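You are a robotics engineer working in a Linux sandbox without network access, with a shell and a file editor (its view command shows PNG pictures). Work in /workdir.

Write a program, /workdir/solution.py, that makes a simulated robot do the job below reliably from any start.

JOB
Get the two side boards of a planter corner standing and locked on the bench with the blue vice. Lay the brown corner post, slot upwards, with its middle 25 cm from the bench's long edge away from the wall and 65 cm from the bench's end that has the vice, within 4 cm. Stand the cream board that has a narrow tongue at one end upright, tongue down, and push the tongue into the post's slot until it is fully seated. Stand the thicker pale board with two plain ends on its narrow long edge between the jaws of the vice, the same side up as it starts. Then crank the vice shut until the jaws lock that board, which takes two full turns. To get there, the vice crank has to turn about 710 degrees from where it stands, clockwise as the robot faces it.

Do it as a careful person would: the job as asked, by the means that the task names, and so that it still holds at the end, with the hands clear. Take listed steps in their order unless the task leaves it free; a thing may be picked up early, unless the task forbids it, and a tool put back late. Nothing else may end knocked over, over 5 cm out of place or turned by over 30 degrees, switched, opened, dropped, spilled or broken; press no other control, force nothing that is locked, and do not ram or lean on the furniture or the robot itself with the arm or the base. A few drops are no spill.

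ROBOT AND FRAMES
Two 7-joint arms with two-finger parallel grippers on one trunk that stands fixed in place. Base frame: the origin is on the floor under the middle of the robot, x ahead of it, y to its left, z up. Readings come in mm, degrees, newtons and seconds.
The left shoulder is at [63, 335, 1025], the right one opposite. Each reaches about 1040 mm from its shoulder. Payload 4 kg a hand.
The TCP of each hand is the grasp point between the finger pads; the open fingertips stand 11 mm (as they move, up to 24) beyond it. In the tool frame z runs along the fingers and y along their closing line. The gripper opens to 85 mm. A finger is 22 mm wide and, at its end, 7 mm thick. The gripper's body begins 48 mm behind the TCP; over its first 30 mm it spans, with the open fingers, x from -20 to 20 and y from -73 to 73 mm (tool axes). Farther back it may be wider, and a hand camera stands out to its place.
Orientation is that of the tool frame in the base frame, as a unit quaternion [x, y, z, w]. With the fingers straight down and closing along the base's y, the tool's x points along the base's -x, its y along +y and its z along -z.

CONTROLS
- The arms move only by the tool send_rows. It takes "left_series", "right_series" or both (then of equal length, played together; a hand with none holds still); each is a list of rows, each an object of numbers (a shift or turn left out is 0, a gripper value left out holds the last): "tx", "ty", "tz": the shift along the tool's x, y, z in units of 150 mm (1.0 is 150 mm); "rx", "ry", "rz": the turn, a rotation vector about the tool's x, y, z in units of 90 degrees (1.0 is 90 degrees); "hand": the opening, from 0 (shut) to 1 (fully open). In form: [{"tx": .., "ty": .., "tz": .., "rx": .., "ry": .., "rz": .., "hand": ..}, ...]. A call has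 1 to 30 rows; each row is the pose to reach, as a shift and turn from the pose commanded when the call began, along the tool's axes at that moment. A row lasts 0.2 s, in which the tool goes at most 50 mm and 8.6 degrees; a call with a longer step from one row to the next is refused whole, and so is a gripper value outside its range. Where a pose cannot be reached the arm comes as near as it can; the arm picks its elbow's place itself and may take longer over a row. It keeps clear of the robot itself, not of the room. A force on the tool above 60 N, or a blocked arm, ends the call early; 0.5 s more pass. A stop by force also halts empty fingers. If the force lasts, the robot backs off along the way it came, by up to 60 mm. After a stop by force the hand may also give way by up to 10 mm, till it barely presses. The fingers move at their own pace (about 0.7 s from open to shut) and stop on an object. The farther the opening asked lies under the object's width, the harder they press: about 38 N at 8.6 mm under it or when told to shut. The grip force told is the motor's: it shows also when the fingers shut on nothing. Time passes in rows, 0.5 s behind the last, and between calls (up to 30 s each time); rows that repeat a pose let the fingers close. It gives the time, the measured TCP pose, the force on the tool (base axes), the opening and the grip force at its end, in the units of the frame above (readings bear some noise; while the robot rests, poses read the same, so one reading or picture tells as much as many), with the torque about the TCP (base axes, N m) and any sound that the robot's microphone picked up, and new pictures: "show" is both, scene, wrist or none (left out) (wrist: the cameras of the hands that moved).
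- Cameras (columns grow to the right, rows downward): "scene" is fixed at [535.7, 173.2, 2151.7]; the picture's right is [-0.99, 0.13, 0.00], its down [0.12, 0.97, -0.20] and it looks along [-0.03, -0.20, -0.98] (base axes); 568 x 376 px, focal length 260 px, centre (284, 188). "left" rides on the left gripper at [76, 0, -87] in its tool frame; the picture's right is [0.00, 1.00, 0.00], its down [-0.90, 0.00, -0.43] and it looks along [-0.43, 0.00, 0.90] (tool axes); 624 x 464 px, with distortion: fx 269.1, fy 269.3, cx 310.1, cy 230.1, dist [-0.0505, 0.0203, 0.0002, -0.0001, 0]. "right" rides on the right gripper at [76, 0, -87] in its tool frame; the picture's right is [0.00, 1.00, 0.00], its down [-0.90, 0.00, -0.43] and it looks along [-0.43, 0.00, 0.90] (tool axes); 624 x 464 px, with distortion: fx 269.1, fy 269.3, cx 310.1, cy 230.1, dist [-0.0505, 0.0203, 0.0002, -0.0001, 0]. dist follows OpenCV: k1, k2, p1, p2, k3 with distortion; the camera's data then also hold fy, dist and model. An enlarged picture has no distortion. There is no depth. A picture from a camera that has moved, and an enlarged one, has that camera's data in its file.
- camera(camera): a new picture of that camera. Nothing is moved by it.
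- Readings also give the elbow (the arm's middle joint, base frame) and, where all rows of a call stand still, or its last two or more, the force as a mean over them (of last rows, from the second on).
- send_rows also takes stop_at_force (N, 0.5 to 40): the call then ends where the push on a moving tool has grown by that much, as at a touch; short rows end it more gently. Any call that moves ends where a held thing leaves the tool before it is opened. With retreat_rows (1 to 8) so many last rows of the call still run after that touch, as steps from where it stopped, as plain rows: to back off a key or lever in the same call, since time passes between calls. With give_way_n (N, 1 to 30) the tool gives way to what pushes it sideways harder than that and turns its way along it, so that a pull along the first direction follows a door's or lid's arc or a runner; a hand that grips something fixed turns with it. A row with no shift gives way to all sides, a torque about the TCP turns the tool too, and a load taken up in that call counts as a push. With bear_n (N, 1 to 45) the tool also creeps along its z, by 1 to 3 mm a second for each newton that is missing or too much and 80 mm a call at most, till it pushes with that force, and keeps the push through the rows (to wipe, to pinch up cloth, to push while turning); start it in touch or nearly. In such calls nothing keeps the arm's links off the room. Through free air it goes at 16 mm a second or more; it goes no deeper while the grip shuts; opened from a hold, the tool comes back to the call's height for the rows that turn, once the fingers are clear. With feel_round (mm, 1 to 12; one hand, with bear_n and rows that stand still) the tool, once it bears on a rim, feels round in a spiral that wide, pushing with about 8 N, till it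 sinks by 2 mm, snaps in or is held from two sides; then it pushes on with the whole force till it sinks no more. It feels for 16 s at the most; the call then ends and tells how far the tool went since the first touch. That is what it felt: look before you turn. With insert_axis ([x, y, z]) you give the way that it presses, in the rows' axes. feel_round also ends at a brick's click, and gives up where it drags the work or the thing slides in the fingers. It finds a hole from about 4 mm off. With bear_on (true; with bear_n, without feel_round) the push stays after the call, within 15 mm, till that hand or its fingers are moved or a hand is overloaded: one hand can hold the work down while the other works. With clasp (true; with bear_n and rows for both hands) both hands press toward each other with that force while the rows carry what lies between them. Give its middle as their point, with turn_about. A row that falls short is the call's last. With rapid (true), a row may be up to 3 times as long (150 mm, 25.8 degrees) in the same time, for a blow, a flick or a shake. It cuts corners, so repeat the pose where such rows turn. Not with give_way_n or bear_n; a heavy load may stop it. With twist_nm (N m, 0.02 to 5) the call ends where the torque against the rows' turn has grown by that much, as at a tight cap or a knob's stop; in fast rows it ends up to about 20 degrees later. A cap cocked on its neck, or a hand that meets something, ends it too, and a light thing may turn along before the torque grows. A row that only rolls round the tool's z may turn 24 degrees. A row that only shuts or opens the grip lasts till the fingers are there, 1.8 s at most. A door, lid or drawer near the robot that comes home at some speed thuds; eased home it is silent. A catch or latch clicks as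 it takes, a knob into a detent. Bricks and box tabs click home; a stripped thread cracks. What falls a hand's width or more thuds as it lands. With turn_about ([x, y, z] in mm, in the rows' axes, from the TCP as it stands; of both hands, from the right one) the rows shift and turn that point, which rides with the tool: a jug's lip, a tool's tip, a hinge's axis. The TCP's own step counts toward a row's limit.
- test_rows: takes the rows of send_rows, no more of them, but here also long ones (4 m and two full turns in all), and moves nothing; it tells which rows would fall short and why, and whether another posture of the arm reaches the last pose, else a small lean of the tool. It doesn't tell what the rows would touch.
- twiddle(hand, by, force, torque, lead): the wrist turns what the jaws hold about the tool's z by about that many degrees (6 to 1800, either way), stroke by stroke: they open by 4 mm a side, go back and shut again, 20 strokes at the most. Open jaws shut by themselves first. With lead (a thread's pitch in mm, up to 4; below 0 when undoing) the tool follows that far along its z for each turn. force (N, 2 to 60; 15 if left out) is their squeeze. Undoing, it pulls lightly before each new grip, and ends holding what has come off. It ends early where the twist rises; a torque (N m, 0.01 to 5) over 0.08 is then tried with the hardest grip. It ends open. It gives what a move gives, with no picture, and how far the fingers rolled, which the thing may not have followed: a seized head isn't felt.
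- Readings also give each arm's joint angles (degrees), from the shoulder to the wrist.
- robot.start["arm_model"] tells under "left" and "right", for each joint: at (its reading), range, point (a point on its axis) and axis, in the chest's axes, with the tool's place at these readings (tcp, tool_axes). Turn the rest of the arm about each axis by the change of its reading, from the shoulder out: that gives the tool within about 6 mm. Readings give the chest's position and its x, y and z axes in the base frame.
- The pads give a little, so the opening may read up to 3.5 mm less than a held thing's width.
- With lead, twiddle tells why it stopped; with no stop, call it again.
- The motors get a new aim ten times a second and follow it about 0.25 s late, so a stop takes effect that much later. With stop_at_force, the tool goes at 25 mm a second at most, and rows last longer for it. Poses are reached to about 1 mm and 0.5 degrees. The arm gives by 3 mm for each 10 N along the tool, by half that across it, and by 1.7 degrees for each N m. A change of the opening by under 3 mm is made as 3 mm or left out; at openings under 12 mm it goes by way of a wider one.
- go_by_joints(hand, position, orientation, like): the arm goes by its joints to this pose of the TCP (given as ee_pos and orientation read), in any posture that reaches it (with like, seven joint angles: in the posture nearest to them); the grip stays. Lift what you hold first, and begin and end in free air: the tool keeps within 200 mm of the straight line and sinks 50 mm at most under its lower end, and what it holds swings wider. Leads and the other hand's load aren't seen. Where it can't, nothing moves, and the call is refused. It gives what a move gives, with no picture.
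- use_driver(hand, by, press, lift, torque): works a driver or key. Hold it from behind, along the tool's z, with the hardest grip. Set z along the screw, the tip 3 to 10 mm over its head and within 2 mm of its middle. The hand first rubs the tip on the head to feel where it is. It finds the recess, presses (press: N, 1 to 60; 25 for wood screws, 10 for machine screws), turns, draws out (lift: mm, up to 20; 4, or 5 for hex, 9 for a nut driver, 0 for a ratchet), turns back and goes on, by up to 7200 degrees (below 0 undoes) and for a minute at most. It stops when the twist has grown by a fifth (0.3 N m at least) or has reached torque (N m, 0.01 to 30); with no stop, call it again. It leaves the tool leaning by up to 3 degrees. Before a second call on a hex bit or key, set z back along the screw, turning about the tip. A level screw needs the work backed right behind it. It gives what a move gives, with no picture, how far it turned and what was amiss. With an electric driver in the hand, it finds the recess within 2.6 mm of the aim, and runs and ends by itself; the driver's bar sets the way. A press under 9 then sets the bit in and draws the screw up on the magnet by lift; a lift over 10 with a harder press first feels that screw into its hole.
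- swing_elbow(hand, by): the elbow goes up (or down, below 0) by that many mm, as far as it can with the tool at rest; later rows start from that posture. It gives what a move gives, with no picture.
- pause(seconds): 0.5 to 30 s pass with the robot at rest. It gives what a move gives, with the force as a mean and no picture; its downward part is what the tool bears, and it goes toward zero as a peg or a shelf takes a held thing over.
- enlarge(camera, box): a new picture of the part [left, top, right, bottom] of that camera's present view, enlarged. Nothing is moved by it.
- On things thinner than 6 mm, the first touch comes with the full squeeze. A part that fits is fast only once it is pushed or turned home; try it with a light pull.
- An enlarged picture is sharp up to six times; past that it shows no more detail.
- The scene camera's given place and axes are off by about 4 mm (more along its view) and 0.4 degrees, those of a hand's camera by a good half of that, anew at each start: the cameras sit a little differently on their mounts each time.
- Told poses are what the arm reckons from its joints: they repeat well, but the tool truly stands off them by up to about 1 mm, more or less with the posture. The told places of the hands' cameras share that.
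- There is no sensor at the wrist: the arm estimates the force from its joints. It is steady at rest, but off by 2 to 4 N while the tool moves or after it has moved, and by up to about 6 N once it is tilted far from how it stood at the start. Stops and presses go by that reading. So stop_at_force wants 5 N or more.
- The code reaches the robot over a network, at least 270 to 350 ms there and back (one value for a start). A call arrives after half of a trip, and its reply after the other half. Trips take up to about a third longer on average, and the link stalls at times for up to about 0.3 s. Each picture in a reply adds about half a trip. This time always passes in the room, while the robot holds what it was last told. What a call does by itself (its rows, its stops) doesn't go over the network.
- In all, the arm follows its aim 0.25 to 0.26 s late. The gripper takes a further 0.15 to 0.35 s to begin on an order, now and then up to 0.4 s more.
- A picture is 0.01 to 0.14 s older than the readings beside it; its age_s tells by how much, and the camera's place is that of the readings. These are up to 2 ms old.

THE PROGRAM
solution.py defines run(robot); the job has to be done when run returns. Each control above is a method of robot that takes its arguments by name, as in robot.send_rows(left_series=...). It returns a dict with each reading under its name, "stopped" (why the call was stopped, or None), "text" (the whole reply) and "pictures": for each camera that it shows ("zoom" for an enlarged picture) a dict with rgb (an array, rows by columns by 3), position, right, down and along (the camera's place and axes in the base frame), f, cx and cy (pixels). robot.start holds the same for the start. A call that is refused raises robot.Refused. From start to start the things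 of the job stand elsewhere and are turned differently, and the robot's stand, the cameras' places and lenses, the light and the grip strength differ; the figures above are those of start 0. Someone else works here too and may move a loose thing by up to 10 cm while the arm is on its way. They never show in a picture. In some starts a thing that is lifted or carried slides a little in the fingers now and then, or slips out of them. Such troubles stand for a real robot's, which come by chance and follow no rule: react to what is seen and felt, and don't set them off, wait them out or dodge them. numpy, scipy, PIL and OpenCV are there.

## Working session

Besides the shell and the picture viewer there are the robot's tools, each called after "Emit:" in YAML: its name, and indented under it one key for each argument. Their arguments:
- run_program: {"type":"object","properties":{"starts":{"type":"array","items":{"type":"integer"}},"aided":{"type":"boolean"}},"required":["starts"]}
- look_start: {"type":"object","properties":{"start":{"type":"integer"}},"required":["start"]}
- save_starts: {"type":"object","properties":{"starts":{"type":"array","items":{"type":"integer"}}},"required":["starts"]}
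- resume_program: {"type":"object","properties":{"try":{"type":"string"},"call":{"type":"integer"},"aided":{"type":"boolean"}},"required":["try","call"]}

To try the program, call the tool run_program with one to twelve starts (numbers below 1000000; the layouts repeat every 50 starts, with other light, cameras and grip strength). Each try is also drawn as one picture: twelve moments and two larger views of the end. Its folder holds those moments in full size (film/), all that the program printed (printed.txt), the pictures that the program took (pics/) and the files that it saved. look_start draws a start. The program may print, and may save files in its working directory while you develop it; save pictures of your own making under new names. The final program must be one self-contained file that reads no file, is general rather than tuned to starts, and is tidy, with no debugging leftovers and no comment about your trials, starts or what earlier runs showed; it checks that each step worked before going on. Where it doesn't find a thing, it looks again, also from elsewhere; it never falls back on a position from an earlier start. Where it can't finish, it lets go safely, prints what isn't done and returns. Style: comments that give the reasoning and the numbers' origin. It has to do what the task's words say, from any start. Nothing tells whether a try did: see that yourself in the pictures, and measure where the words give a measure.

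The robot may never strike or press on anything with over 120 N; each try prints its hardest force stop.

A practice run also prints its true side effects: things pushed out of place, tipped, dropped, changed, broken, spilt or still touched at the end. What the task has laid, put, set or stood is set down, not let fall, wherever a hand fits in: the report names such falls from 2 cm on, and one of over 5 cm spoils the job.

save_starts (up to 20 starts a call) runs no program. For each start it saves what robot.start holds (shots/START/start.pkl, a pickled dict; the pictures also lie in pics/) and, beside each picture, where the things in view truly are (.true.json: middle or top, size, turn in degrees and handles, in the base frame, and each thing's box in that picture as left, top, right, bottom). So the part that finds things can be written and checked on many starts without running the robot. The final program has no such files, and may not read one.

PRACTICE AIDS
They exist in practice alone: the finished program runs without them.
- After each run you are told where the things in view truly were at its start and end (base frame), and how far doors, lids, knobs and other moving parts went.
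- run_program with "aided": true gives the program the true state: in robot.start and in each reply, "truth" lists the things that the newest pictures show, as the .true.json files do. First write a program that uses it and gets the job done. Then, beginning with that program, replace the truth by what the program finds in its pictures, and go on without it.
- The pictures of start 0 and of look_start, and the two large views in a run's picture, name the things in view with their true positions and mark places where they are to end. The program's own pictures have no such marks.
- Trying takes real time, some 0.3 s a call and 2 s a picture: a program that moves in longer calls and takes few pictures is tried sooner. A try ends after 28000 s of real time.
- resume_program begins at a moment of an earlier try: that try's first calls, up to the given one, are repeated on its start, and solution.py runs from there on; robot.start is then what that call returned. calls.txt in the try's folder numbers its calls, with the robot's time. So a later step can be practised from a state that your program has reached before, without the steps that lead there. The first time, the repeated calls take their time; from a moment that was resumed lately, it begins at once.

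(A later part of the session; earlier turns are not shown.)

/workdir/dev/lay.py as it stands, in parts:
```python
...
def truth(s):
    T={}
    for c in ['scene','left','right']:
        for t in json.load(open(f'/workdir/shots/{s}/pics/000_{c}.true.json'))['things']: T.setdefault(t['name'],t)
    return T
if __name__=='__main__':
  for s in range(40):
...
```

View /workdir/view/sc1.png

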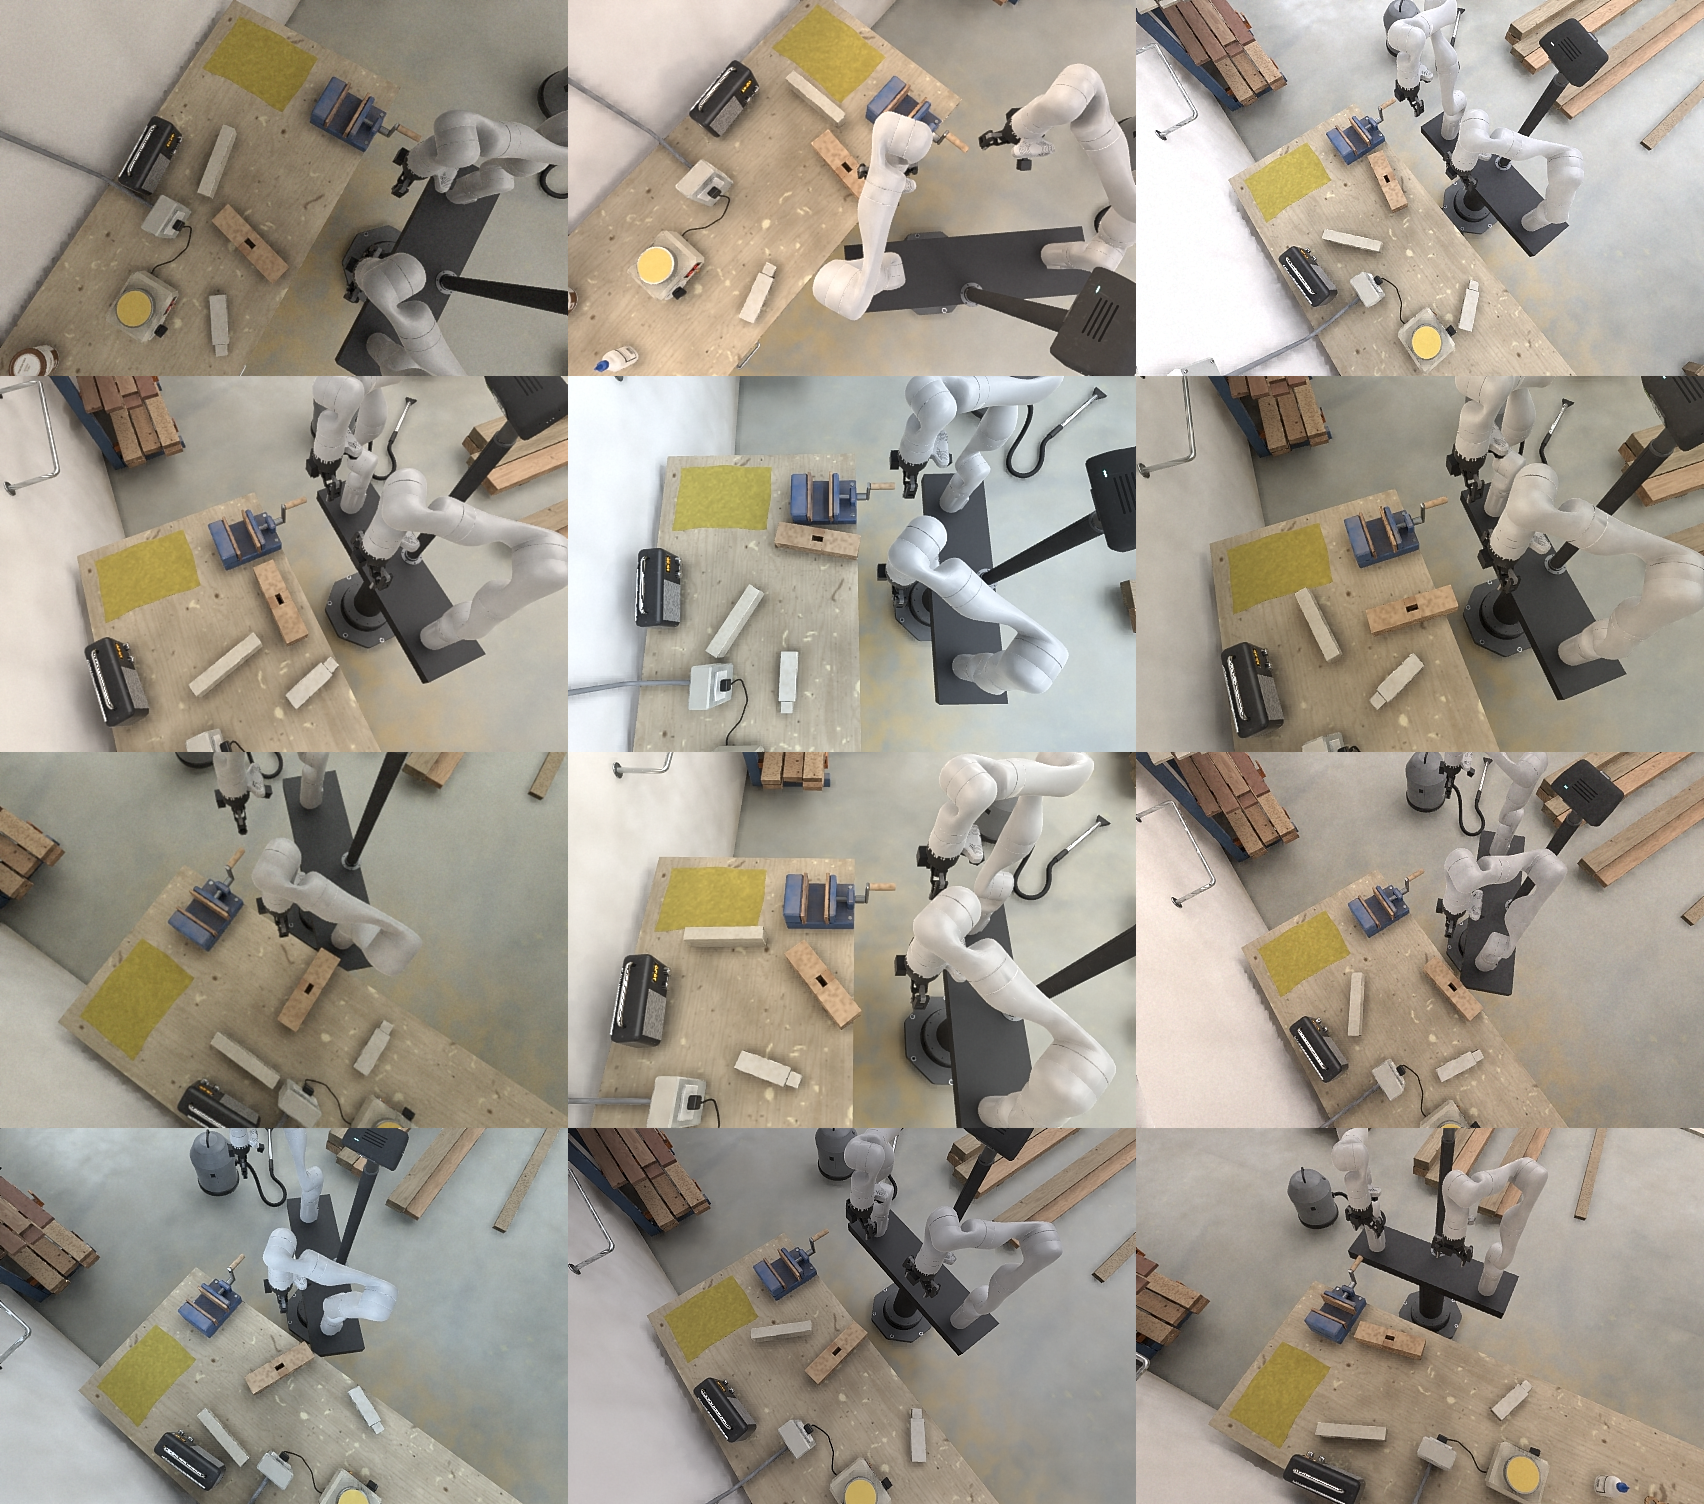

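```bash
cd /workdir; cat > dev/xlib.py <<'E'
import numpy as np, cv2, pickle, time
from scipy.spatial.transform import Rotation as Rot
def Rz(a): return Rot.from_euler('z',a,degrees=True).as_matrix()
def Ry(a): return Rot.from_euler('y',a,degrees=True).as_matrix()
def Rx(a): return Rot.from_euler('x',a,degrees=True).as_matrix()
DOWN=np.diag([-1.,1,-1])
class X:
    def __init__(s,robot):
        s.r=robot; s.s=dict(robot.start); s.n=0; s.log=[]
    def up(s,rep):
        s.s.update(rep); s.last=rep
        if rep.get('stopped'): print('   STOPPED',rep['stopped'])
        return rep
    def pose(s,h): return np.array(s.s[h+'_ee_pos'],float), Rot.from_quat(s.s[h+'_orientation']).as_matrix()
    def rows(s,h,poses,grip=None):
        p0,R0=s.pose(h); out=[]
        for p,R in poses:
            t=R0.T@(np.array(p)-p0)/150; r=Rot.from_matrix(R0.T@R).as_rotvec(degrees=True)/90
            d=dict(zip(['tx','ty','tz','rx','ry','rz'],map(float,[*t,*r])))
            if grip is not None: d['hand']=grip/85
            out.append(d)
        return out
    def move(s,h,p,R=None,step=35,rs=7,grip=None,**kw):
        p0,R0=s.pose(h); p=np.array(p,float)
        if R is None: R=R0
        rv=Rot.from_matrix(R0.T@R).as_rotvec()
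        n=max(1,int(np.ceil(max(np.linalg.norm(p-p0)/step,np.degrees(np.linalg.norm(rv))/rs))))
        P=[(p0+(p-p0)*k/n,R0@Rot.from_rotvec(rv*k/n).as_matrix()) for k in range(1,n+1)]
        for i in range(0,n,25):
            rep=s.up(s.r.send_rows(**{h+'_series':s.rows(h,P[i:i+25],grip)},**kw))
            if rep.get('stopped'): break
        p1,R1=s.pose(h)
        print('move',h,np.round(p,1),'err',np.round(p1-p,1),'%.2f'%np.degrees(Rot.from_matrix(R1.T@R).magnitude()),'F',s.s[h+'_ft_force'],'T',s.s[h+'_ft_torque'],'w',s.s[h+'_gripper_width'],s.s[h+'_gripper_force'],'q',s.s[h+'_joint angles'],'t',s.s['time_s'])
        return rep
    def grip(s,h,w):
        rep=s.up(s.r.send_rows(**{h+'_series':[{'hand':w/85}]}))
        print('grip',h,w,s.s[h+'_gripper_width'],s.s[h+'_gripper_force'],'F',s.s[h+'_ft_force'])
        return rep
    def pic(s,c,name=None):
        rep=s.up(s.r.camera(camera=c)); s.save(rep,name or c); return rep['pictures'][c]
    def zoom(s,c,box,name=None):
        rep=s.up(s.r.enlarge(camera=c,box=box)); s.save(rep,name or 'z'+c); return rep['pictures']['zoom']
    def save(s,rep,name):
        s.n+=1
        pickle.dump({k:v for k,v in s.s.items()},open('x%02d_%s.pkl'%(s.n,name),'wb'))
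E
cat > dev/e1.py <<'E'
def run(robot):
    x=X(robot)
    print(x.zoom('scene',[220,110,330,183],'zvice').keys())
    print(x.last['text'])
    x.move('right',[560,-280,1130],DOWN)
    print(x.last['text'])
    x.pic('right')
    x.zoom('right',[160,60,460,290])
    print({k:(v if k!='rgb' else v.shape) for k,v in x.last['pictures']['zoom'].items()})
    x.move('right',[400,-280,1130],DOWN)
    x.pic('right')
    x.move('left',[450,400,1200],DOWN)
    x.move('right',[500,-130,1100],Rz(-90)@DOWN@Ry(-20))
    x.pic('right')
    x.move('right',[480,-150,1080],Rz(-90)@DOWN@Ry(-40))
    x.pic('right')
    x.move('right',[400,-280,1200],DOWN)
    x.move('left',[686,471,1000],DOWN)
    x.pic('left')
    x.move('left',[520,300,1050],DOWN)
    x.move('left',[518,122,1000],Rz(-8-90)@DOWN)
    x.pic('left')
    x.grip('left',40)
    x.pic('left')
    x.grip('left',0)
    x.pic('left')
    x.pic('scene')
E
cat dev/xlib.py dev/e1.py > solution.py
```

```text
(no output)
```

Emit:
run_program:
  starts: [0]
  aided: true

```text
start 0: the program ran to its end; ended at 35 s after 22 calls; force stops 0; side effects: none; picture: runs/004_start0/film.png
truly, at the start (base frame, mm): mortised post middle [518.0, 122.0, 882.0], turned -98.0 degrees; joinery bench top top [830.0, 500.0, 850.0], turned -90.0 degrees; tenoned rail middle [686.0, 471.0, 865.0], turned 115.0 degrees; mortise top [518.0, 122.0, 875.0], turned -98.0 degrees; door rail middle [768.0, -23.0, 885.0], turned -133.0 degrees; vice jaws top [586.0, -280.0, 900.0], turned -90.0 degrees; vice crank middle [399.0, -280.0, 974.0], turned to 0.0 degrees (shut 0.0, open 1800.0); vice jaw middle [536.0, -280.0, 930.0], slid to 0.0 (shut 0.0, open 50.0)
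truly, at the end (base frame, mm): mortised post middle [518.0, 122.0, 882.0], turned -98.0 degrees; joinery bench top top [830.0, 500.0, 850.0], turned -90.0 degrees; tenoned rail middle [686.0, 471.0, 865.0], turned 115.0 degrees; mortise top [518.0, 122.0, 875.0], turned -98.0 degrees; door rail middle [768.0, -23.0, 885.0], turned -133.0 degrees; vice jaws top [586.0, -280.0, 900.0], turned -90.0 degrees; vice crank middle [399.0, -280.0, 974.0], turned to 0.0 degrees (shut 0.0, open 1800.0); vice jaw middle [536.0, -280.0, 930.0], slid to 0.0 (shut 0.0, open 50.0); wax warmer plug middle [878.0, 360.0, 980.0], turned -90.0 degrees
truly, parts that move: vice crank turns from 0 (shut) to 1800 (open) degrees: 0 at the start, 0 to 0 on the way, 0 at the end; vice jaw slides from 0 (shut) to 50 (open) mm: 0 at the start, 0 to 0 on the way, 0 at the end; wax warmer switch turns from 0 (shut) to 90 (open) degrees: 0 at the start, 0 to 0 on the way, 0 at the end; disc drawer slides from 0 (shut) to 359 (open) mm: 0 at the start, 0 to 0 on the way, 0 at the end
.05, -0.14, 0.0] w 85.3 0.1 q [8.2, 26.7, 5.0, 56.1, -2.3, 97.2, 175.9] t 3.6
time_s: 3.6
left_ee_pos: [356.2, 123.3, 1238.1]
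left_orientation: [-0.001, 1.0, 0.0, 0.001]
left_ft_force: [-0.8, -0.3, 0.6]
left_ft_torque: [0.06, -0.14, 0.01]
left_gripper_width: 85.3
left_gripper_force: 0.1
left_joint angles: [30.5, 9.1, -5.6, 61.0, 1.0, 109.9, 144.2]
left_elbow: [120.0, 301.0, 1439.9]
right_ee_pos: [559.4, -279.5, 1130.1]
right_orientation: [0.001, 1.0, 0.0, 0.0]
right_ft_force: [-1.1, -0.5, -1.6]
right_ft_torque: [0.05, -0.14, 0.0]
right_gripper_width: 85.3
right_gripper_force: 0.1
right_joint angles: [8.2, 26.7, 5.0, 56.1, -2.3, 97.2, 175.9]
right_elbow: [249.0, -308.0, 1399.9]
right joints allow a turn about the tool's z of: [360.0, 0.0]
chest position: [-0.1, -0.1, 1024.7]
chest axes: [[1.0, 0.0, 0.0], [0.0, 1.0, 0.0], [0.0, 0.0, 1.0]]
{'position': array([ 484.4, -279. , 1215.6]), 'right': array([3.e-04, 1.e+00, 1.e-04]), 'down': array([ 9.022e-01, -2.000e-04,  4.314e-01]), 'along': array([ 0.4314, -0.    , -0.9022]), 'f': 523.8, 'cx': 312.1, 'cy': 339.9, 'age_s': 0.04, 'rgb': (458, 624, 3)}
move right [ 400. -280. 1130.] err [-0.4  0.   0.3] 0.23 F [-0.8, -1.2, -1.4] T [0.16, -0.13, -0.03] w 85.3 0.0 q [9.8, 3.7, 1.8, 87.1, -0.1, 89.0, 171.9] t 6.4
move left [ 450.  400. 1200.] err [-0.8  0.   0.3] 0.28 F [-0.4, -0.4, -0.3] T [0.1, -0.04, 0.1] w 85.3 0.0 q [-45.7, 19.4, -56.6, 62.8, 16.6, 105.5, 175.2] t 10.2
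move right [ 500. -130. 1100.] err [ 0.2 -1.4 -0.1] 0.53 F [0.1, -0.2, -0.7] T [-0.1, 0.12, 0.07] w 85.3 0.1 q [37.4, 31.6, 5.7, 57.0, 14.3, 102.1, 59.9] t 14.6
move right [ 480. -150. 1080.] err [-0.1  0.8  0.6] 0.48 F [0.8, -0.6, -1.9] T [-0.29, -0.03, -0.08] w 85.3 0.0 q [46.4, 37.1, 8.9, 60.8, 26.5, 107.1, 53.9] t 16.6
move right [ 400. -280. 1200.] err [ 0.4 -0.3 -0.9] 0.43 F [0.4, 0.2, -1.3] T [-0.01, 0.1, -0.03] w 85.3 0.1 q [11.0, 5.0, 3.7, 73.1, -0.7, 102.1, 172.7] t 20.9
move left [ 686.  471. 1000.] err [ 0.6 -0.8 -0.4] 0.16 F [-0.7, -0.9, 1.7] T [0.16, -0.09, 0.22] w 85.3 0.0 q [-26.2, 60.8, -66.4, 33.1, 55.1, 102.7, 175.3] t 23.9
move left [ 520.  300. 1050.] err [-1.3  1.3 -0.2] 0.40 F [0.2, 1.0, -0.2] T [-0.05, 0.12, 0.05] w 85.3 0.0 q [-35.7, 40.2, -77.4, 78.4, 39.3, 90.9, 142.6] t 26.6
move left [ 518.  122. 1000.] err [-1.8 52.4 14.3] 29.51 F [-0.7, 1.4, -0.5] T [-0.23, -0.08, 0.16] w 85.3 0.0 q [-14.0, 70.3, -115.6, 78.6, 73.5, 117.6, 175.3] t 29.7
grip left 40 40.3 0.2 F [-0.6, 1.4, -0.6]
grip left 0 0.0 27.4 F [-0.7, 1.3, -0.5]
```

```bash
cd /workdir; ls runs/004_start0 runs/004_start0/pics; cat runs/004_start0/calls.txt | head -30; head -c 1500 runs/004_start0/printed.txt; python3 - <<'E'
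from PIL import Image
import glob
fs=sorted(f for f in glob.glob('runs/004_start0/pics/*.png') if '000_' not in f)
print(fs)
im=Image.new('RGB',(624*3,464*2))
for i,f in enumerate(fs[:6]): im.paste(Image.open(f),(624*(i%3),464*(i//3)))
im.save('view/a.png')
im=Image.new('RGB',(624*2,464*2))
for i,f in enumerate(fs[6:10]): im.paste(Image.open(f),(624*(i%2),464*(i//2)))
im.save('view/b.png')
E
```

```text
runs/004_start0:
calls.txt
film
film.png
pics
printed.txt
solution.py
x01_zvice.pkl
x02_right.pkl
x03_zright.pkl
x04_right.pkl
x05_right.pkl
x06_right.pkl
x07_left.pkl
x08_left.pkl
x09_left.pkl
x10_left.pkl
x11_scene.pkl

runs/004_start0/pics:
000_left.json
000_left.png
000_right.json
000_right.png
000_scene.json
000_scene.png
001_zoom.json
001_zoom.png
003_right.json
003_right.png
004_zoom.json
004_zoom.png
007_right.json
007_right.png
011_right.json
011_right.png
013_right.json
013_right.png
017_left.json
017_left.png
021_left.json
021_left.png
024_left.json
024_left.png
026_left.json
026_left.png
027_scene.json
027_scene.png
1 0.2 s enlarge
2 3.6 s send_rows
3 3.9 s camera
4 4.4 s enlarge
5 6.4 s send_rows
6 6.7 s camera
7 10.2 s send_rows
8 14.6 s send_rows
9 14.9 s camera
10 16.6 s send_rows
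11 17.0 s camera
12 20.9 s send_rows
13 23.9 s send_rows
14 24.2 s camera
15 26.6 s send_rows
16 29.7 s send_rows
17 30.1 s camera
18 32.1 s send_rows
19 32.4 s camera
20 34.2 s send_rows
21 34.5 s camera
22 35.0 s camera
dict_keys(['position', 'right', 'down', 'along', 'f', 'cx', 'cy', 'age_s', 'rgb'])
5.15 times; it has an f, cx and cy of its own
move right [ 560. -280. 1130.] err [-0.6  0.5  0.1] 0.11 F [-1.1, -0.5, -1.6] T [0.05, -0.14, 0.0] w 85.3 0.1 q [8.2, 26.7, 5.0, 56.1, -2.3, 97.2, 175.9] t 3.6
time_s: 3.6
left_ee_pos: [356.2, 123.3, 1238.1]
left_orientation: [-0.001, 1.0, 0.0, 0.001]
left_ft_force: [-0.8, -0.3, 0.6]
left_ft_torque: [0.06, -0.14, 0.01]
left_gripper_width: 85.3
left_gripper_force: 0.1
left_joint angles: [30.5, 9.1, -5.6, 61.0, 1.0, 109.9, 144.2]
left_elbow: [120.0, 301.0, 1439.9]
right_ee_pos: [559.4, -279.5, 1130.1]
right_orientation: [0.001, 1.0, 0.0, 0.0]
right_ft_force: [-1.1, -0.5, -1.6]
right_ft_torque: [0.05, -0.14, 0.0]
right_gripper_width: 85.3
right_gripper_force: 0.1
right_joint angles: [8.2, 26.7, 5.0, 56.1, -2.3, 97.2, 175.9]
right_elbow: [249.0, -308.0, 1399.9]
right joints allow a turn about the tool's z of: [360.0, 0.0]
chest position: [-0.1, -0.1, 1024.7]
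chest axes: [[1.0, 0.0, 0.0], [0.0, 1.0, 0.0], [0.0, 0.0, 1.0]]
{'position': array([ 484.4, -279. , 1215.6]), 'right': array([3.e-04, 1.e+00, 1.e-04]), 'down': array([ 9.022e-01, -2.000e-04,  4.314e-01]), 'along': array([ 0.4314, -0.    , -0.9022]), 'f': 523.8, 'cx': 312.1, 'cy': 339.9, 'age_s': 0.04, 'rgb': (458, 624, 3)}
move right [ 400. -280. 1130.] err [-0.4  0.   0.3] 0.23 F [-0.8, -1.2, -1.4] T [0.16, -0.13, -0.03] w 85.3 0.0 q [9.8, 3.7, 1.8, 87.1, -0.1, 89.0, 171.9] t 6.4
move left [ 450.  ['runs/004_start0/pics/001_zoom.png', 'runs/004_start0/pics/003_right.png', 'runs/004_start0/pics/004_zoom.png', 'runs/004_start0/pics/007_right.png', 'runs/004_start0/pics/011_right.png', 'runs/004_start0/pics/013_right.png', 'runs/004_start0/pics/017_left.png', 'runs/004_start0/pics/021_left.png', 'runs/004_start0/pics/024_left.png', 'runs/004_start0/pics/026_left.png', 'runs/004_start0/pics/027_scene.png']
```

View /workdir/view/a.png

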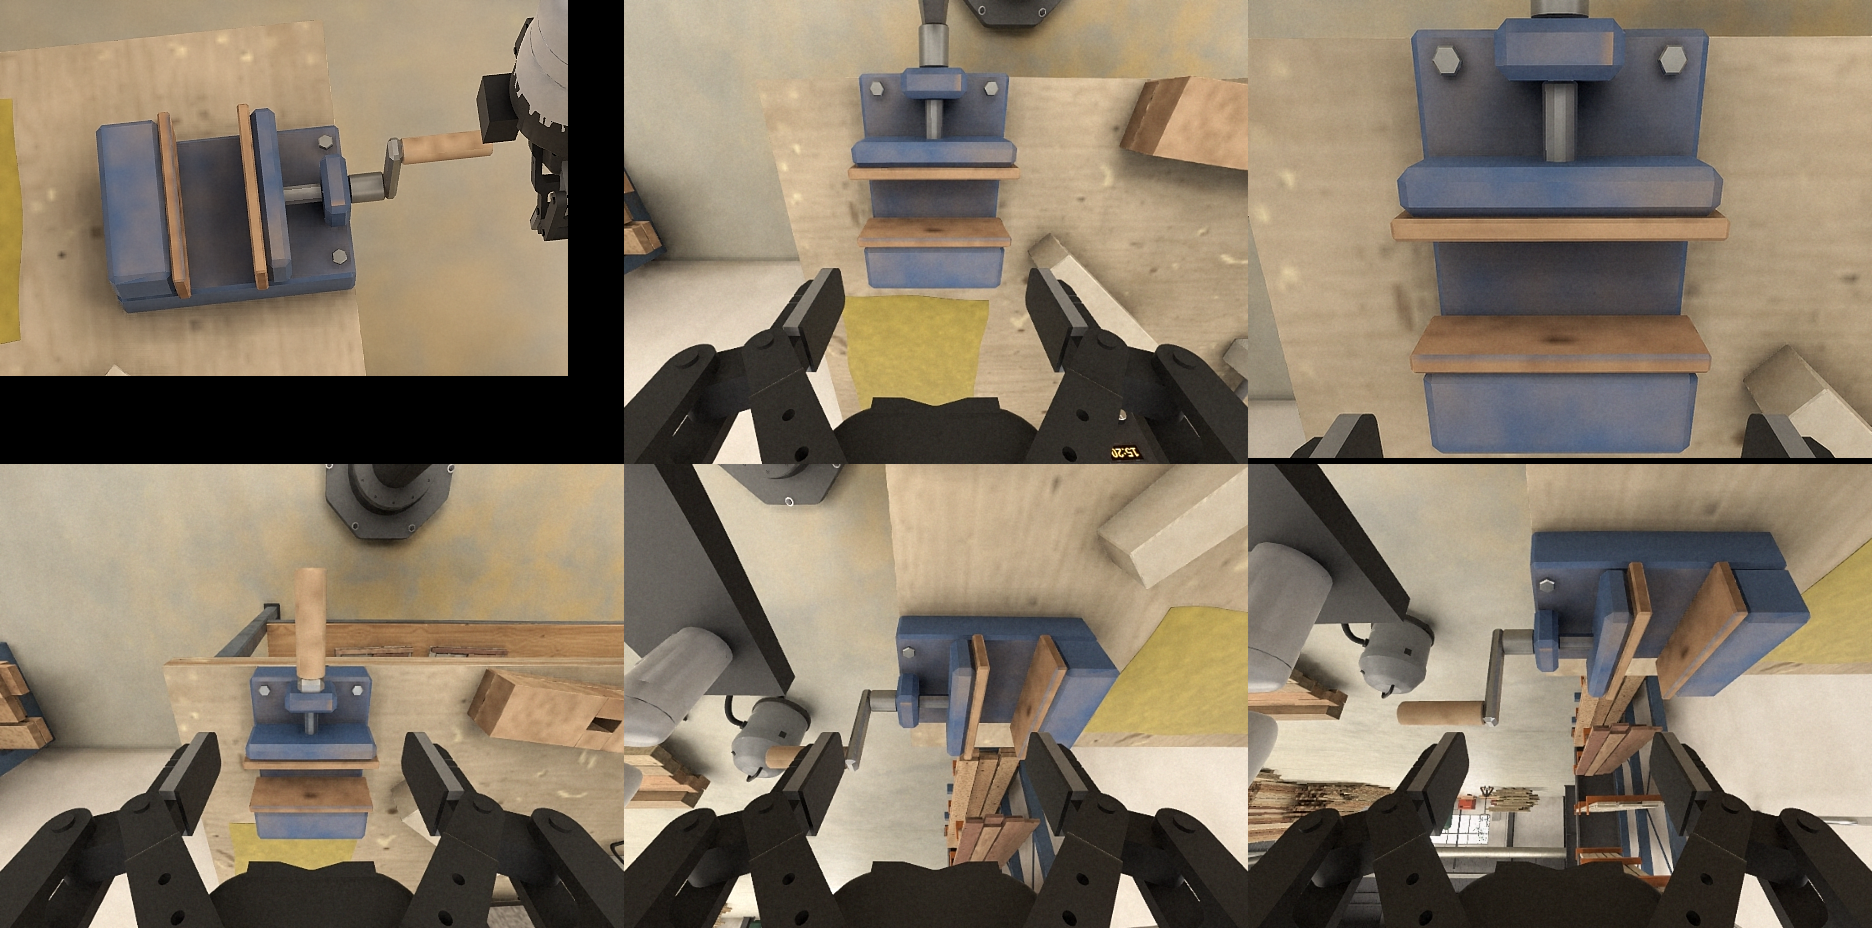

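View /workdir/view/b.png

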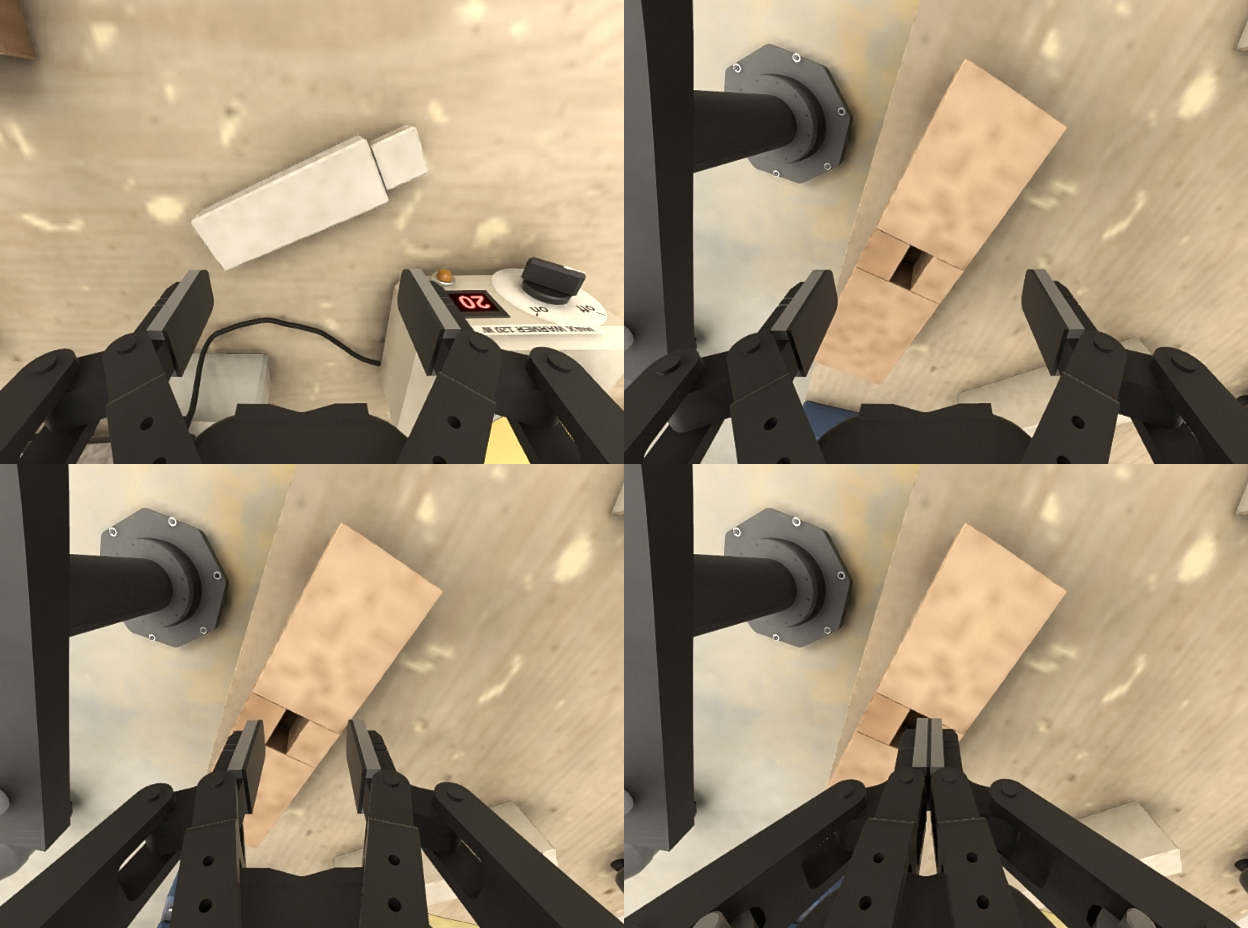

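```bash
cd /workdir; cat > dev/camchk.py <<'E'
import pickle,numpy as np,cv2
from scipy.spatial.transform import Rotation as Rot
np.set_printoptions(suppress=True,precision=3,linewidth=200)
ims=[]
for s in range(14):
    d=pickle.load(open(f'shots/{s}/start.pkl','rb'))
    for h in ['left','right']:
        p=np.array(d[h+'_ee_pos']);R=Rot.from_quat(d[h+'_orientation']).as_matrix();c=d['pictures'][h]
        C=R.T@np.array([c['right'],c['down'],c['along']]).T
        print(s,h,R.T@(c['position']-p),C[:,0],C[:,2],c['f'],c['cx'],c['cy'],d[h+'_gripper_width'],np.round(p),d[h+'_joint angles'])
        if s<8: ims.append(cv2.resize(np.hstack([c['rgb'][255:300,180:230],c['rgb'][255:300,392:442]]),None,fx=4,fy=4,interpolation=cv2.INTER_CUBIC))
cv2.imwrite('view/a.png',np.vstack([np.hstack(ims[i*4:i*4+4]) for i in range(4)])[:,:,::-1])
E
python3 dev/camchk.py
```

```text
0 left [ 76.326  -0.447 -87.453] [0.001 1.    0.   ] [-0.431  0.     0.903] 269.1 310.1 230.1 85.3 [ 356.  123. 1238.] [30.5, 9.1, -5.6, 61.0, 1.0, 109.9, 144.2]
0 right [ 75.1   0.2 -85.6] [-0.  1.  0.] [-0.431 -0.     0.902] 269.1 310.1 230.1 85.3 [ 335. -171. 1238.] [27.9, 2.8, -2.0, 68.2, 0.1, 109.0, 150.1]
1 left [ 76.1   0.3 -87.4] [0.    1.    0.001] [-0.43  -0.     0.903] 269.1 310.1 230.1 85.2 [ 309.  340. 1268.] [78.8, -15.3, 54.6, 70.9, 14.0, 117.4, 161.3]
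1 right [ 75.128   0.028 -85.951] [-0.001  1.    -0.   ] [-0.431  0.     0.902] 269.1 310.1 230.1 85.2 [ 500. -336. 1129.] [39.2, 25.0, 66.6, 72.1, -22.9, 96.7, -157.6]
2 left [ 75.8  -0.7 -87.5] [-0.     1.     0.001] [-0.429 -0.001  0.903] 269.1 310.1 230.1 85.2 [ 360.  110. 1238.] [26.1, 11.1, -13.8, 58.9, 2.8, 110.3, 141.3]
2 right [ 75.743   0.449 -85.298] [-0.001  1.     0.001] [-0.43  -0.001  0.903] 269.1 310.1 230.1 85.2 [ 348. -144. 1238.] [29.1, 6.5, -4.2, 64.2, 0.4, 109.4, 146.7]
3 left [ 75.573  -0.751 -87.349] [-0.002  1.    -0.002] [-0.431  0.     0.902] 269.1 310.1 230.1 85.2 [ 364.   94. 1238.] [36.0, 12.6, -2.5, 56.5, 0.6, 110.9, 141.9]
3 right [ 75.903   0.525 -85.702] [-0.002  1.    -0.002] [-0.431  0.001  0.903] 269.1 310.1 230.1 85.2 [ 330. -180. 1238.] [29.4, 1.6, 0.7, 69.4, 0.0, 109.0, 151.1]
4 left [ 75.599   0.426 -87.499] [-0.     1.     0.002] [-0.431 -0.002  0.902] 269.1 310.1 230.1 85.1 [ 320.  198. 1264.] [24.5, 0.7, -2.2, 65.3, 0.1, 114.0, 153.2]
4 right [ 75.5    -0.172 -86.2  ] [-0.     1.     0.001] [-0.431 -0.001  0.903] 269.1 310.1 230.1 85.1 [ 365.  -91. 1238.] [35.8, 13.1, -3.3, 56.0, 0.9, 111.0, 141.4]
5 left [ 75.3   0.1 -87.3] [-0.     1.    -0.001] [-0.431  0.001  0.902] 269.1 310.1 230.1 85.0 [ 364.   95. 1238.] [33.6, 12.7, -5.8, 56.5, 1.4, 110.8, 141.3]
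5 right [ 76.3  -0.3 -85.9] [-0.     1.    -0.001] [-0.431  0.001  0.902] 269.1 310.1 230.1 85.0 [ 337. -168. 1271.] [24.6, 5.3, -6.6, 59.0, 0.7, 115.7, 149.1]
6 left [ 75.4    -0.625 -87.501] [0.    1.    0.001] [-0.43  -0.001  0.903] 269.1 310.1 230.1 85.2 [ 375.   33. 1238.] [39.1, 20.7, -7.9, 45.2, 3.1, 114.2, 134.8]
6 right [ 75.8     0.048 -85.5  ] [ 0.002  1.    -0.001] [-0.429  0.002  0.903] 269.1 310.1 230.1 85.2 [ 289. -241. 1238.] [86.9, -13.9, 45.9, 78.6, 10.6, 110.8, 141.9]
7 left [ 76.126   0.248 -87.352] [-0.     1.    -0.001] [-0.431  0.001  0.902] 269.1 310.1 230.1 85.2 [ 354.  125. 1238.] [29.2, 8.8, -7.2, 61.3, 1.3, 109.8, 144.3]
7 right [ 75.199  -0.55  -85.6  ] [ 0.001  1.    -0.001] [-0.431  0.001  0.902] 269.1 310.1 230.1 85.2 [ 336. -169. 1259.] [29.8, 4.2, -0.2, 62.4, 0.0, 113.3, 150.0]
8 left [ 75.299  -0.351 -87.4  ] [ 0.001  1.    -0.   ] [-0.429  0.001  0.903] 269.1 310.1 230.1 85.1 [ 329.  182. 1238.] [29.1, 1.3, 0.5, 69.8, 0.0, 108.9, 151.5]
8 right [ 76.2     0.025 -86.3  ] [-0.     1.     0.001] [-0.43  -0.001  0.903] 269.1 310.1 230.1 85.1 [ 361. -105. 1238.] [34.9, 11.2, -2.3, 58.3, 0.4, 110.4, 143.0]
9 left [ 76.6     0.225 -87.501] [-0.001  1.     0.001] [-0.43  -0.001  0.903] 269.1 310.1 230.1 85.1 [ 261.  378. 1238.] [-57.9, -13.8, -27.8, 80.6, -6.9, 111.6, -151.7]
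9 right [ 75.2   -0.18 -85.4 ] [0.    1.    0.002] [-0.432 -0.002  0.902] 269.1 310.1 230.1 85.1 [ 377.    6. 1238.] [46.3, 25.6, -0.6, 37.3, 0.2, 117.0, 133.2]
10 left [ 75.699  -0.551 -87.4  ] [-0.     1.    -0.001] [-0.43   0.     0.903] 269.1 310.1 230.1 85.1 [ 346.  147. 1238.] [29.9, 5.9, -3.0, 64.8, 0.3, 109.3, 147.3]
10 right [ 75.872   0.62  -85.547] [-0.001  1.     0.   ] [-0.432 -0.001  0.902] 269.1 310.1 230.1 85.1 [ 329. -183. 1238.] [27.5, 1.3, -0.9, 69.7, -0.1, 109.0, 151.4]
11 left [ 75.501   0.449 -87.5  ] [0.001 1.    0.   ] [-0.43   0.     0.903] 269.1 310.1 230.1 85.3 [ 357.  118. 1238.] [33.1, 9.6, -3.0, 60.4, 0.5, 110.0, 144.2]
11 right [ 75.727  -0.652 -85.852] [0.    1.    0.001] [-0.429 -0.001  0.903] 269.1 310.1 230.1 85.3 [ 347. -147. 1238.] [29.1, 6.0, -4.0, 64.6, 0.5, 109.3, 147.1]
12 left [ 76.4  -0.4 -87.2] [ 0.     1.    -0.001] [-0.43   0.001  0.903] 269.1 310.1 230.1 85.3 [ 340.  162. 1238.] [28.8, 4.1, -2.3, 66.8, 0.2, 109.1, 148.9]
12 right [ 75.1   0.4 -85.7] [-0.001  1.    -0.001] [-0.43   0.     0.903] 269.1 310.1 230.1 85.3 [ 356. -120. 1238.] [31.7, 9.5, -4.6, 60.5, 0.8, 110.0, 144.0]
13 left [ 75.2    -0.1   -87.301] [ 0.002  1.    -0.001] [-0.432  0.002  0.902] 269.1 310.1 230.1 85.3 [ 316.  333. 1238.] [84.2, -18.6, 54.8, 77.6, 16.3, 112.5, 155.6]
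13 right [ 76.257   0.122 -86.207] [0.001 1.    0.001] [-0.431 -0.     0.903] 269.1 310.1 230.1 85.3 [ 375.   20. 1237.] [47.7, 27.0, -0.2, 35.2, 0.1, 117.5, 132.3]
```

View /workdir/view/a.png

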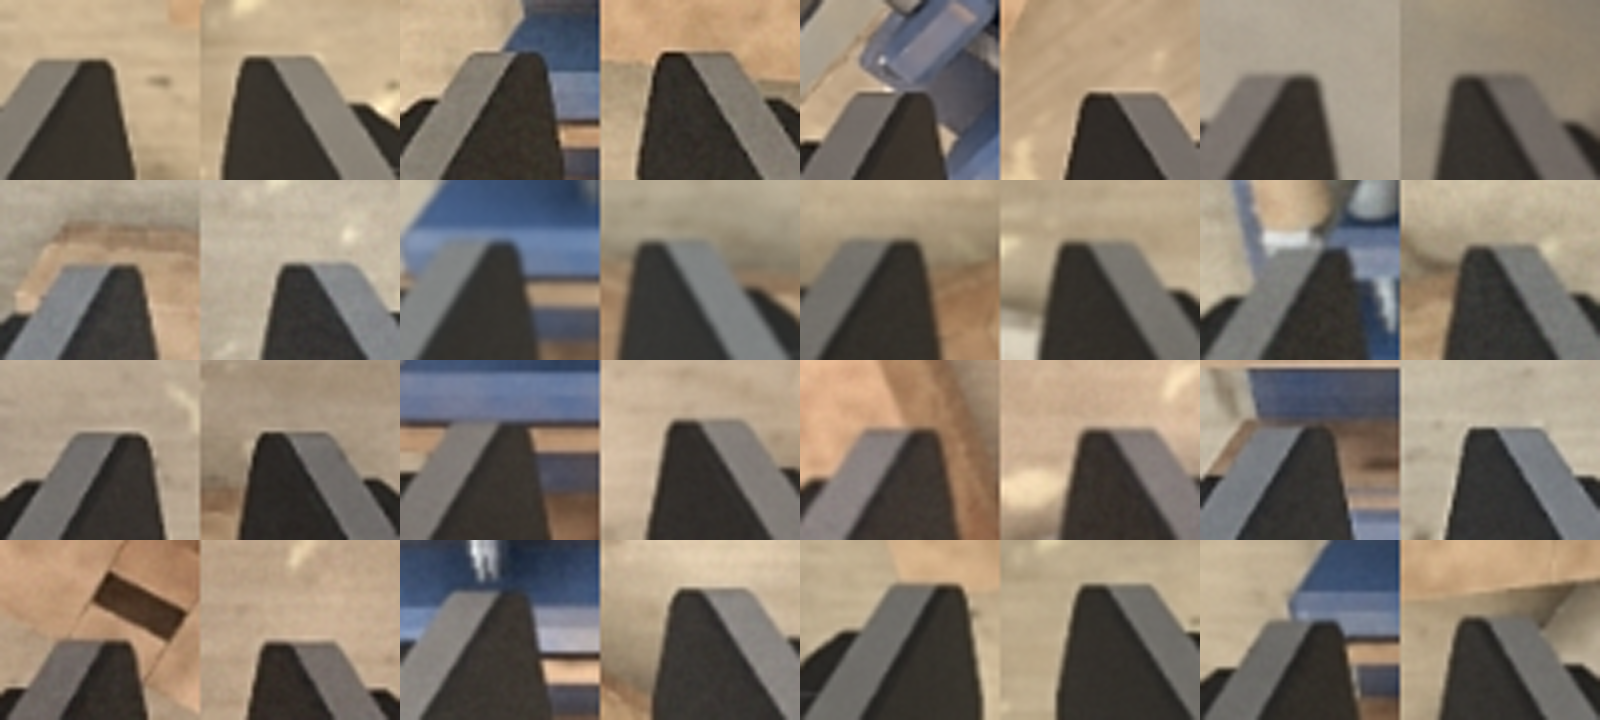

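```bash
cd /workdir; cat > dev/ortho.py <<'E'
import pickle,numpy as np,cv2,sys
sys.path.insert(0,'/workdir/dev')
from lay import truth
def frame(s):
    T=truth(s); cr=T['vice crank']; n=np.array(cr['axis'][:2]); n/=np.linalg.norm(n); e=np.array([-n[1],n[0]])
    return np.array(cr['pivot'][:2])+20*n-220*e,n,e
def proj(c,P):
    d=P-c['position']; z=d@c['along']; x=d@c['right']/z; y=d@c['down']/z
    if 'dist' in c:
        k1,k2,p1,p2,k3=c['dist']; r2=x*x+y*y; g=1+k1*r2+k2*r2*r2
        x,y=x*g+2*p1*x*y+p2*(r2+2*x*x),y*g+p1*(r2+2*y*y)+2*p2*x*y
    return np.stack([c['cx']+c['f']*x,c['cy']+c.get('fy',c['f'])*y],-1)
def ortho(c,o,n,e,z,res=2,u=(-100,850),v=(-100,1600)):
    U,V=np.meshgrid(np.arange(*u,res),np.arange(*v,res),indexing='ij')
    P=np.dstack([o[0]+U*n[0]+V*e[0],o[1]+U*n[1]+V*e[1],np.full(U.shape,z)])
    q=proj(c,P).astype(np.float32)-0.5
    return cv2.remap(c['rgb'],q[...,0],q[...,1],cv2.INTER_LINEAR)
if __name__=='__main__':
    S=[]
    for s in range(40):
        d=pickle.load(open(f'shots/{s}/start.pkl','rb'))
        S.append(ortho(d['pictures']['scene'],*frame(s),850))
    S=np.array(S).astype(np.float32); S[(S.sum(-1)==0)]=np.nan
    m=np.nanmedian(S,0); m=np.nan_to_num(m).astype(np.uint8)
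    m=cv2.resize(m,None,fx=2,fy=2,interpolation=cv2.INTER_CUBIC)
    for u in range(0,800,100):
        cv2.line(m,(0,u+100),(20,u+100),(255,0,0)); cv2.putText(m,str(u),(22,u+104),0,.4,(255,0,0))
    for v in range(0,1600,100):
        cv2.line(m,(v+100,0),(v+100,20),(255,0,0)); cv2.putText(m,str(v),(v+90,32),0,.4,(255,0,0))
        for u in range(0,800,100): cv2.circle(m,(v+100,u+100),1,(255,0,0),-1)
    for s in range(40):
        o,n,e=frame(s); T=truth(s)
        for nm,col in [('mortised post',(200,80,0)),('tenoned rail',(0,150,0)),('door rail',(0,0,255))]:
            t=T[nm]; a=np.radians(t['yaw']); d=np.array([np.cos(a),np.sin(a)])*t['size'][0]/2
            pts=[np.array(t['centre'][:2])+k*d-o for k in(-1,1)]
            cv2.line(m,*[(int(p@e+100),int(p@n+100)) for p in pts],col,1)
    cv2.imwrite('view/a.png',m[:,:,::-1])
E
python3 dev/ortho.py 2>/dev/null
```

```text
(no output)
```

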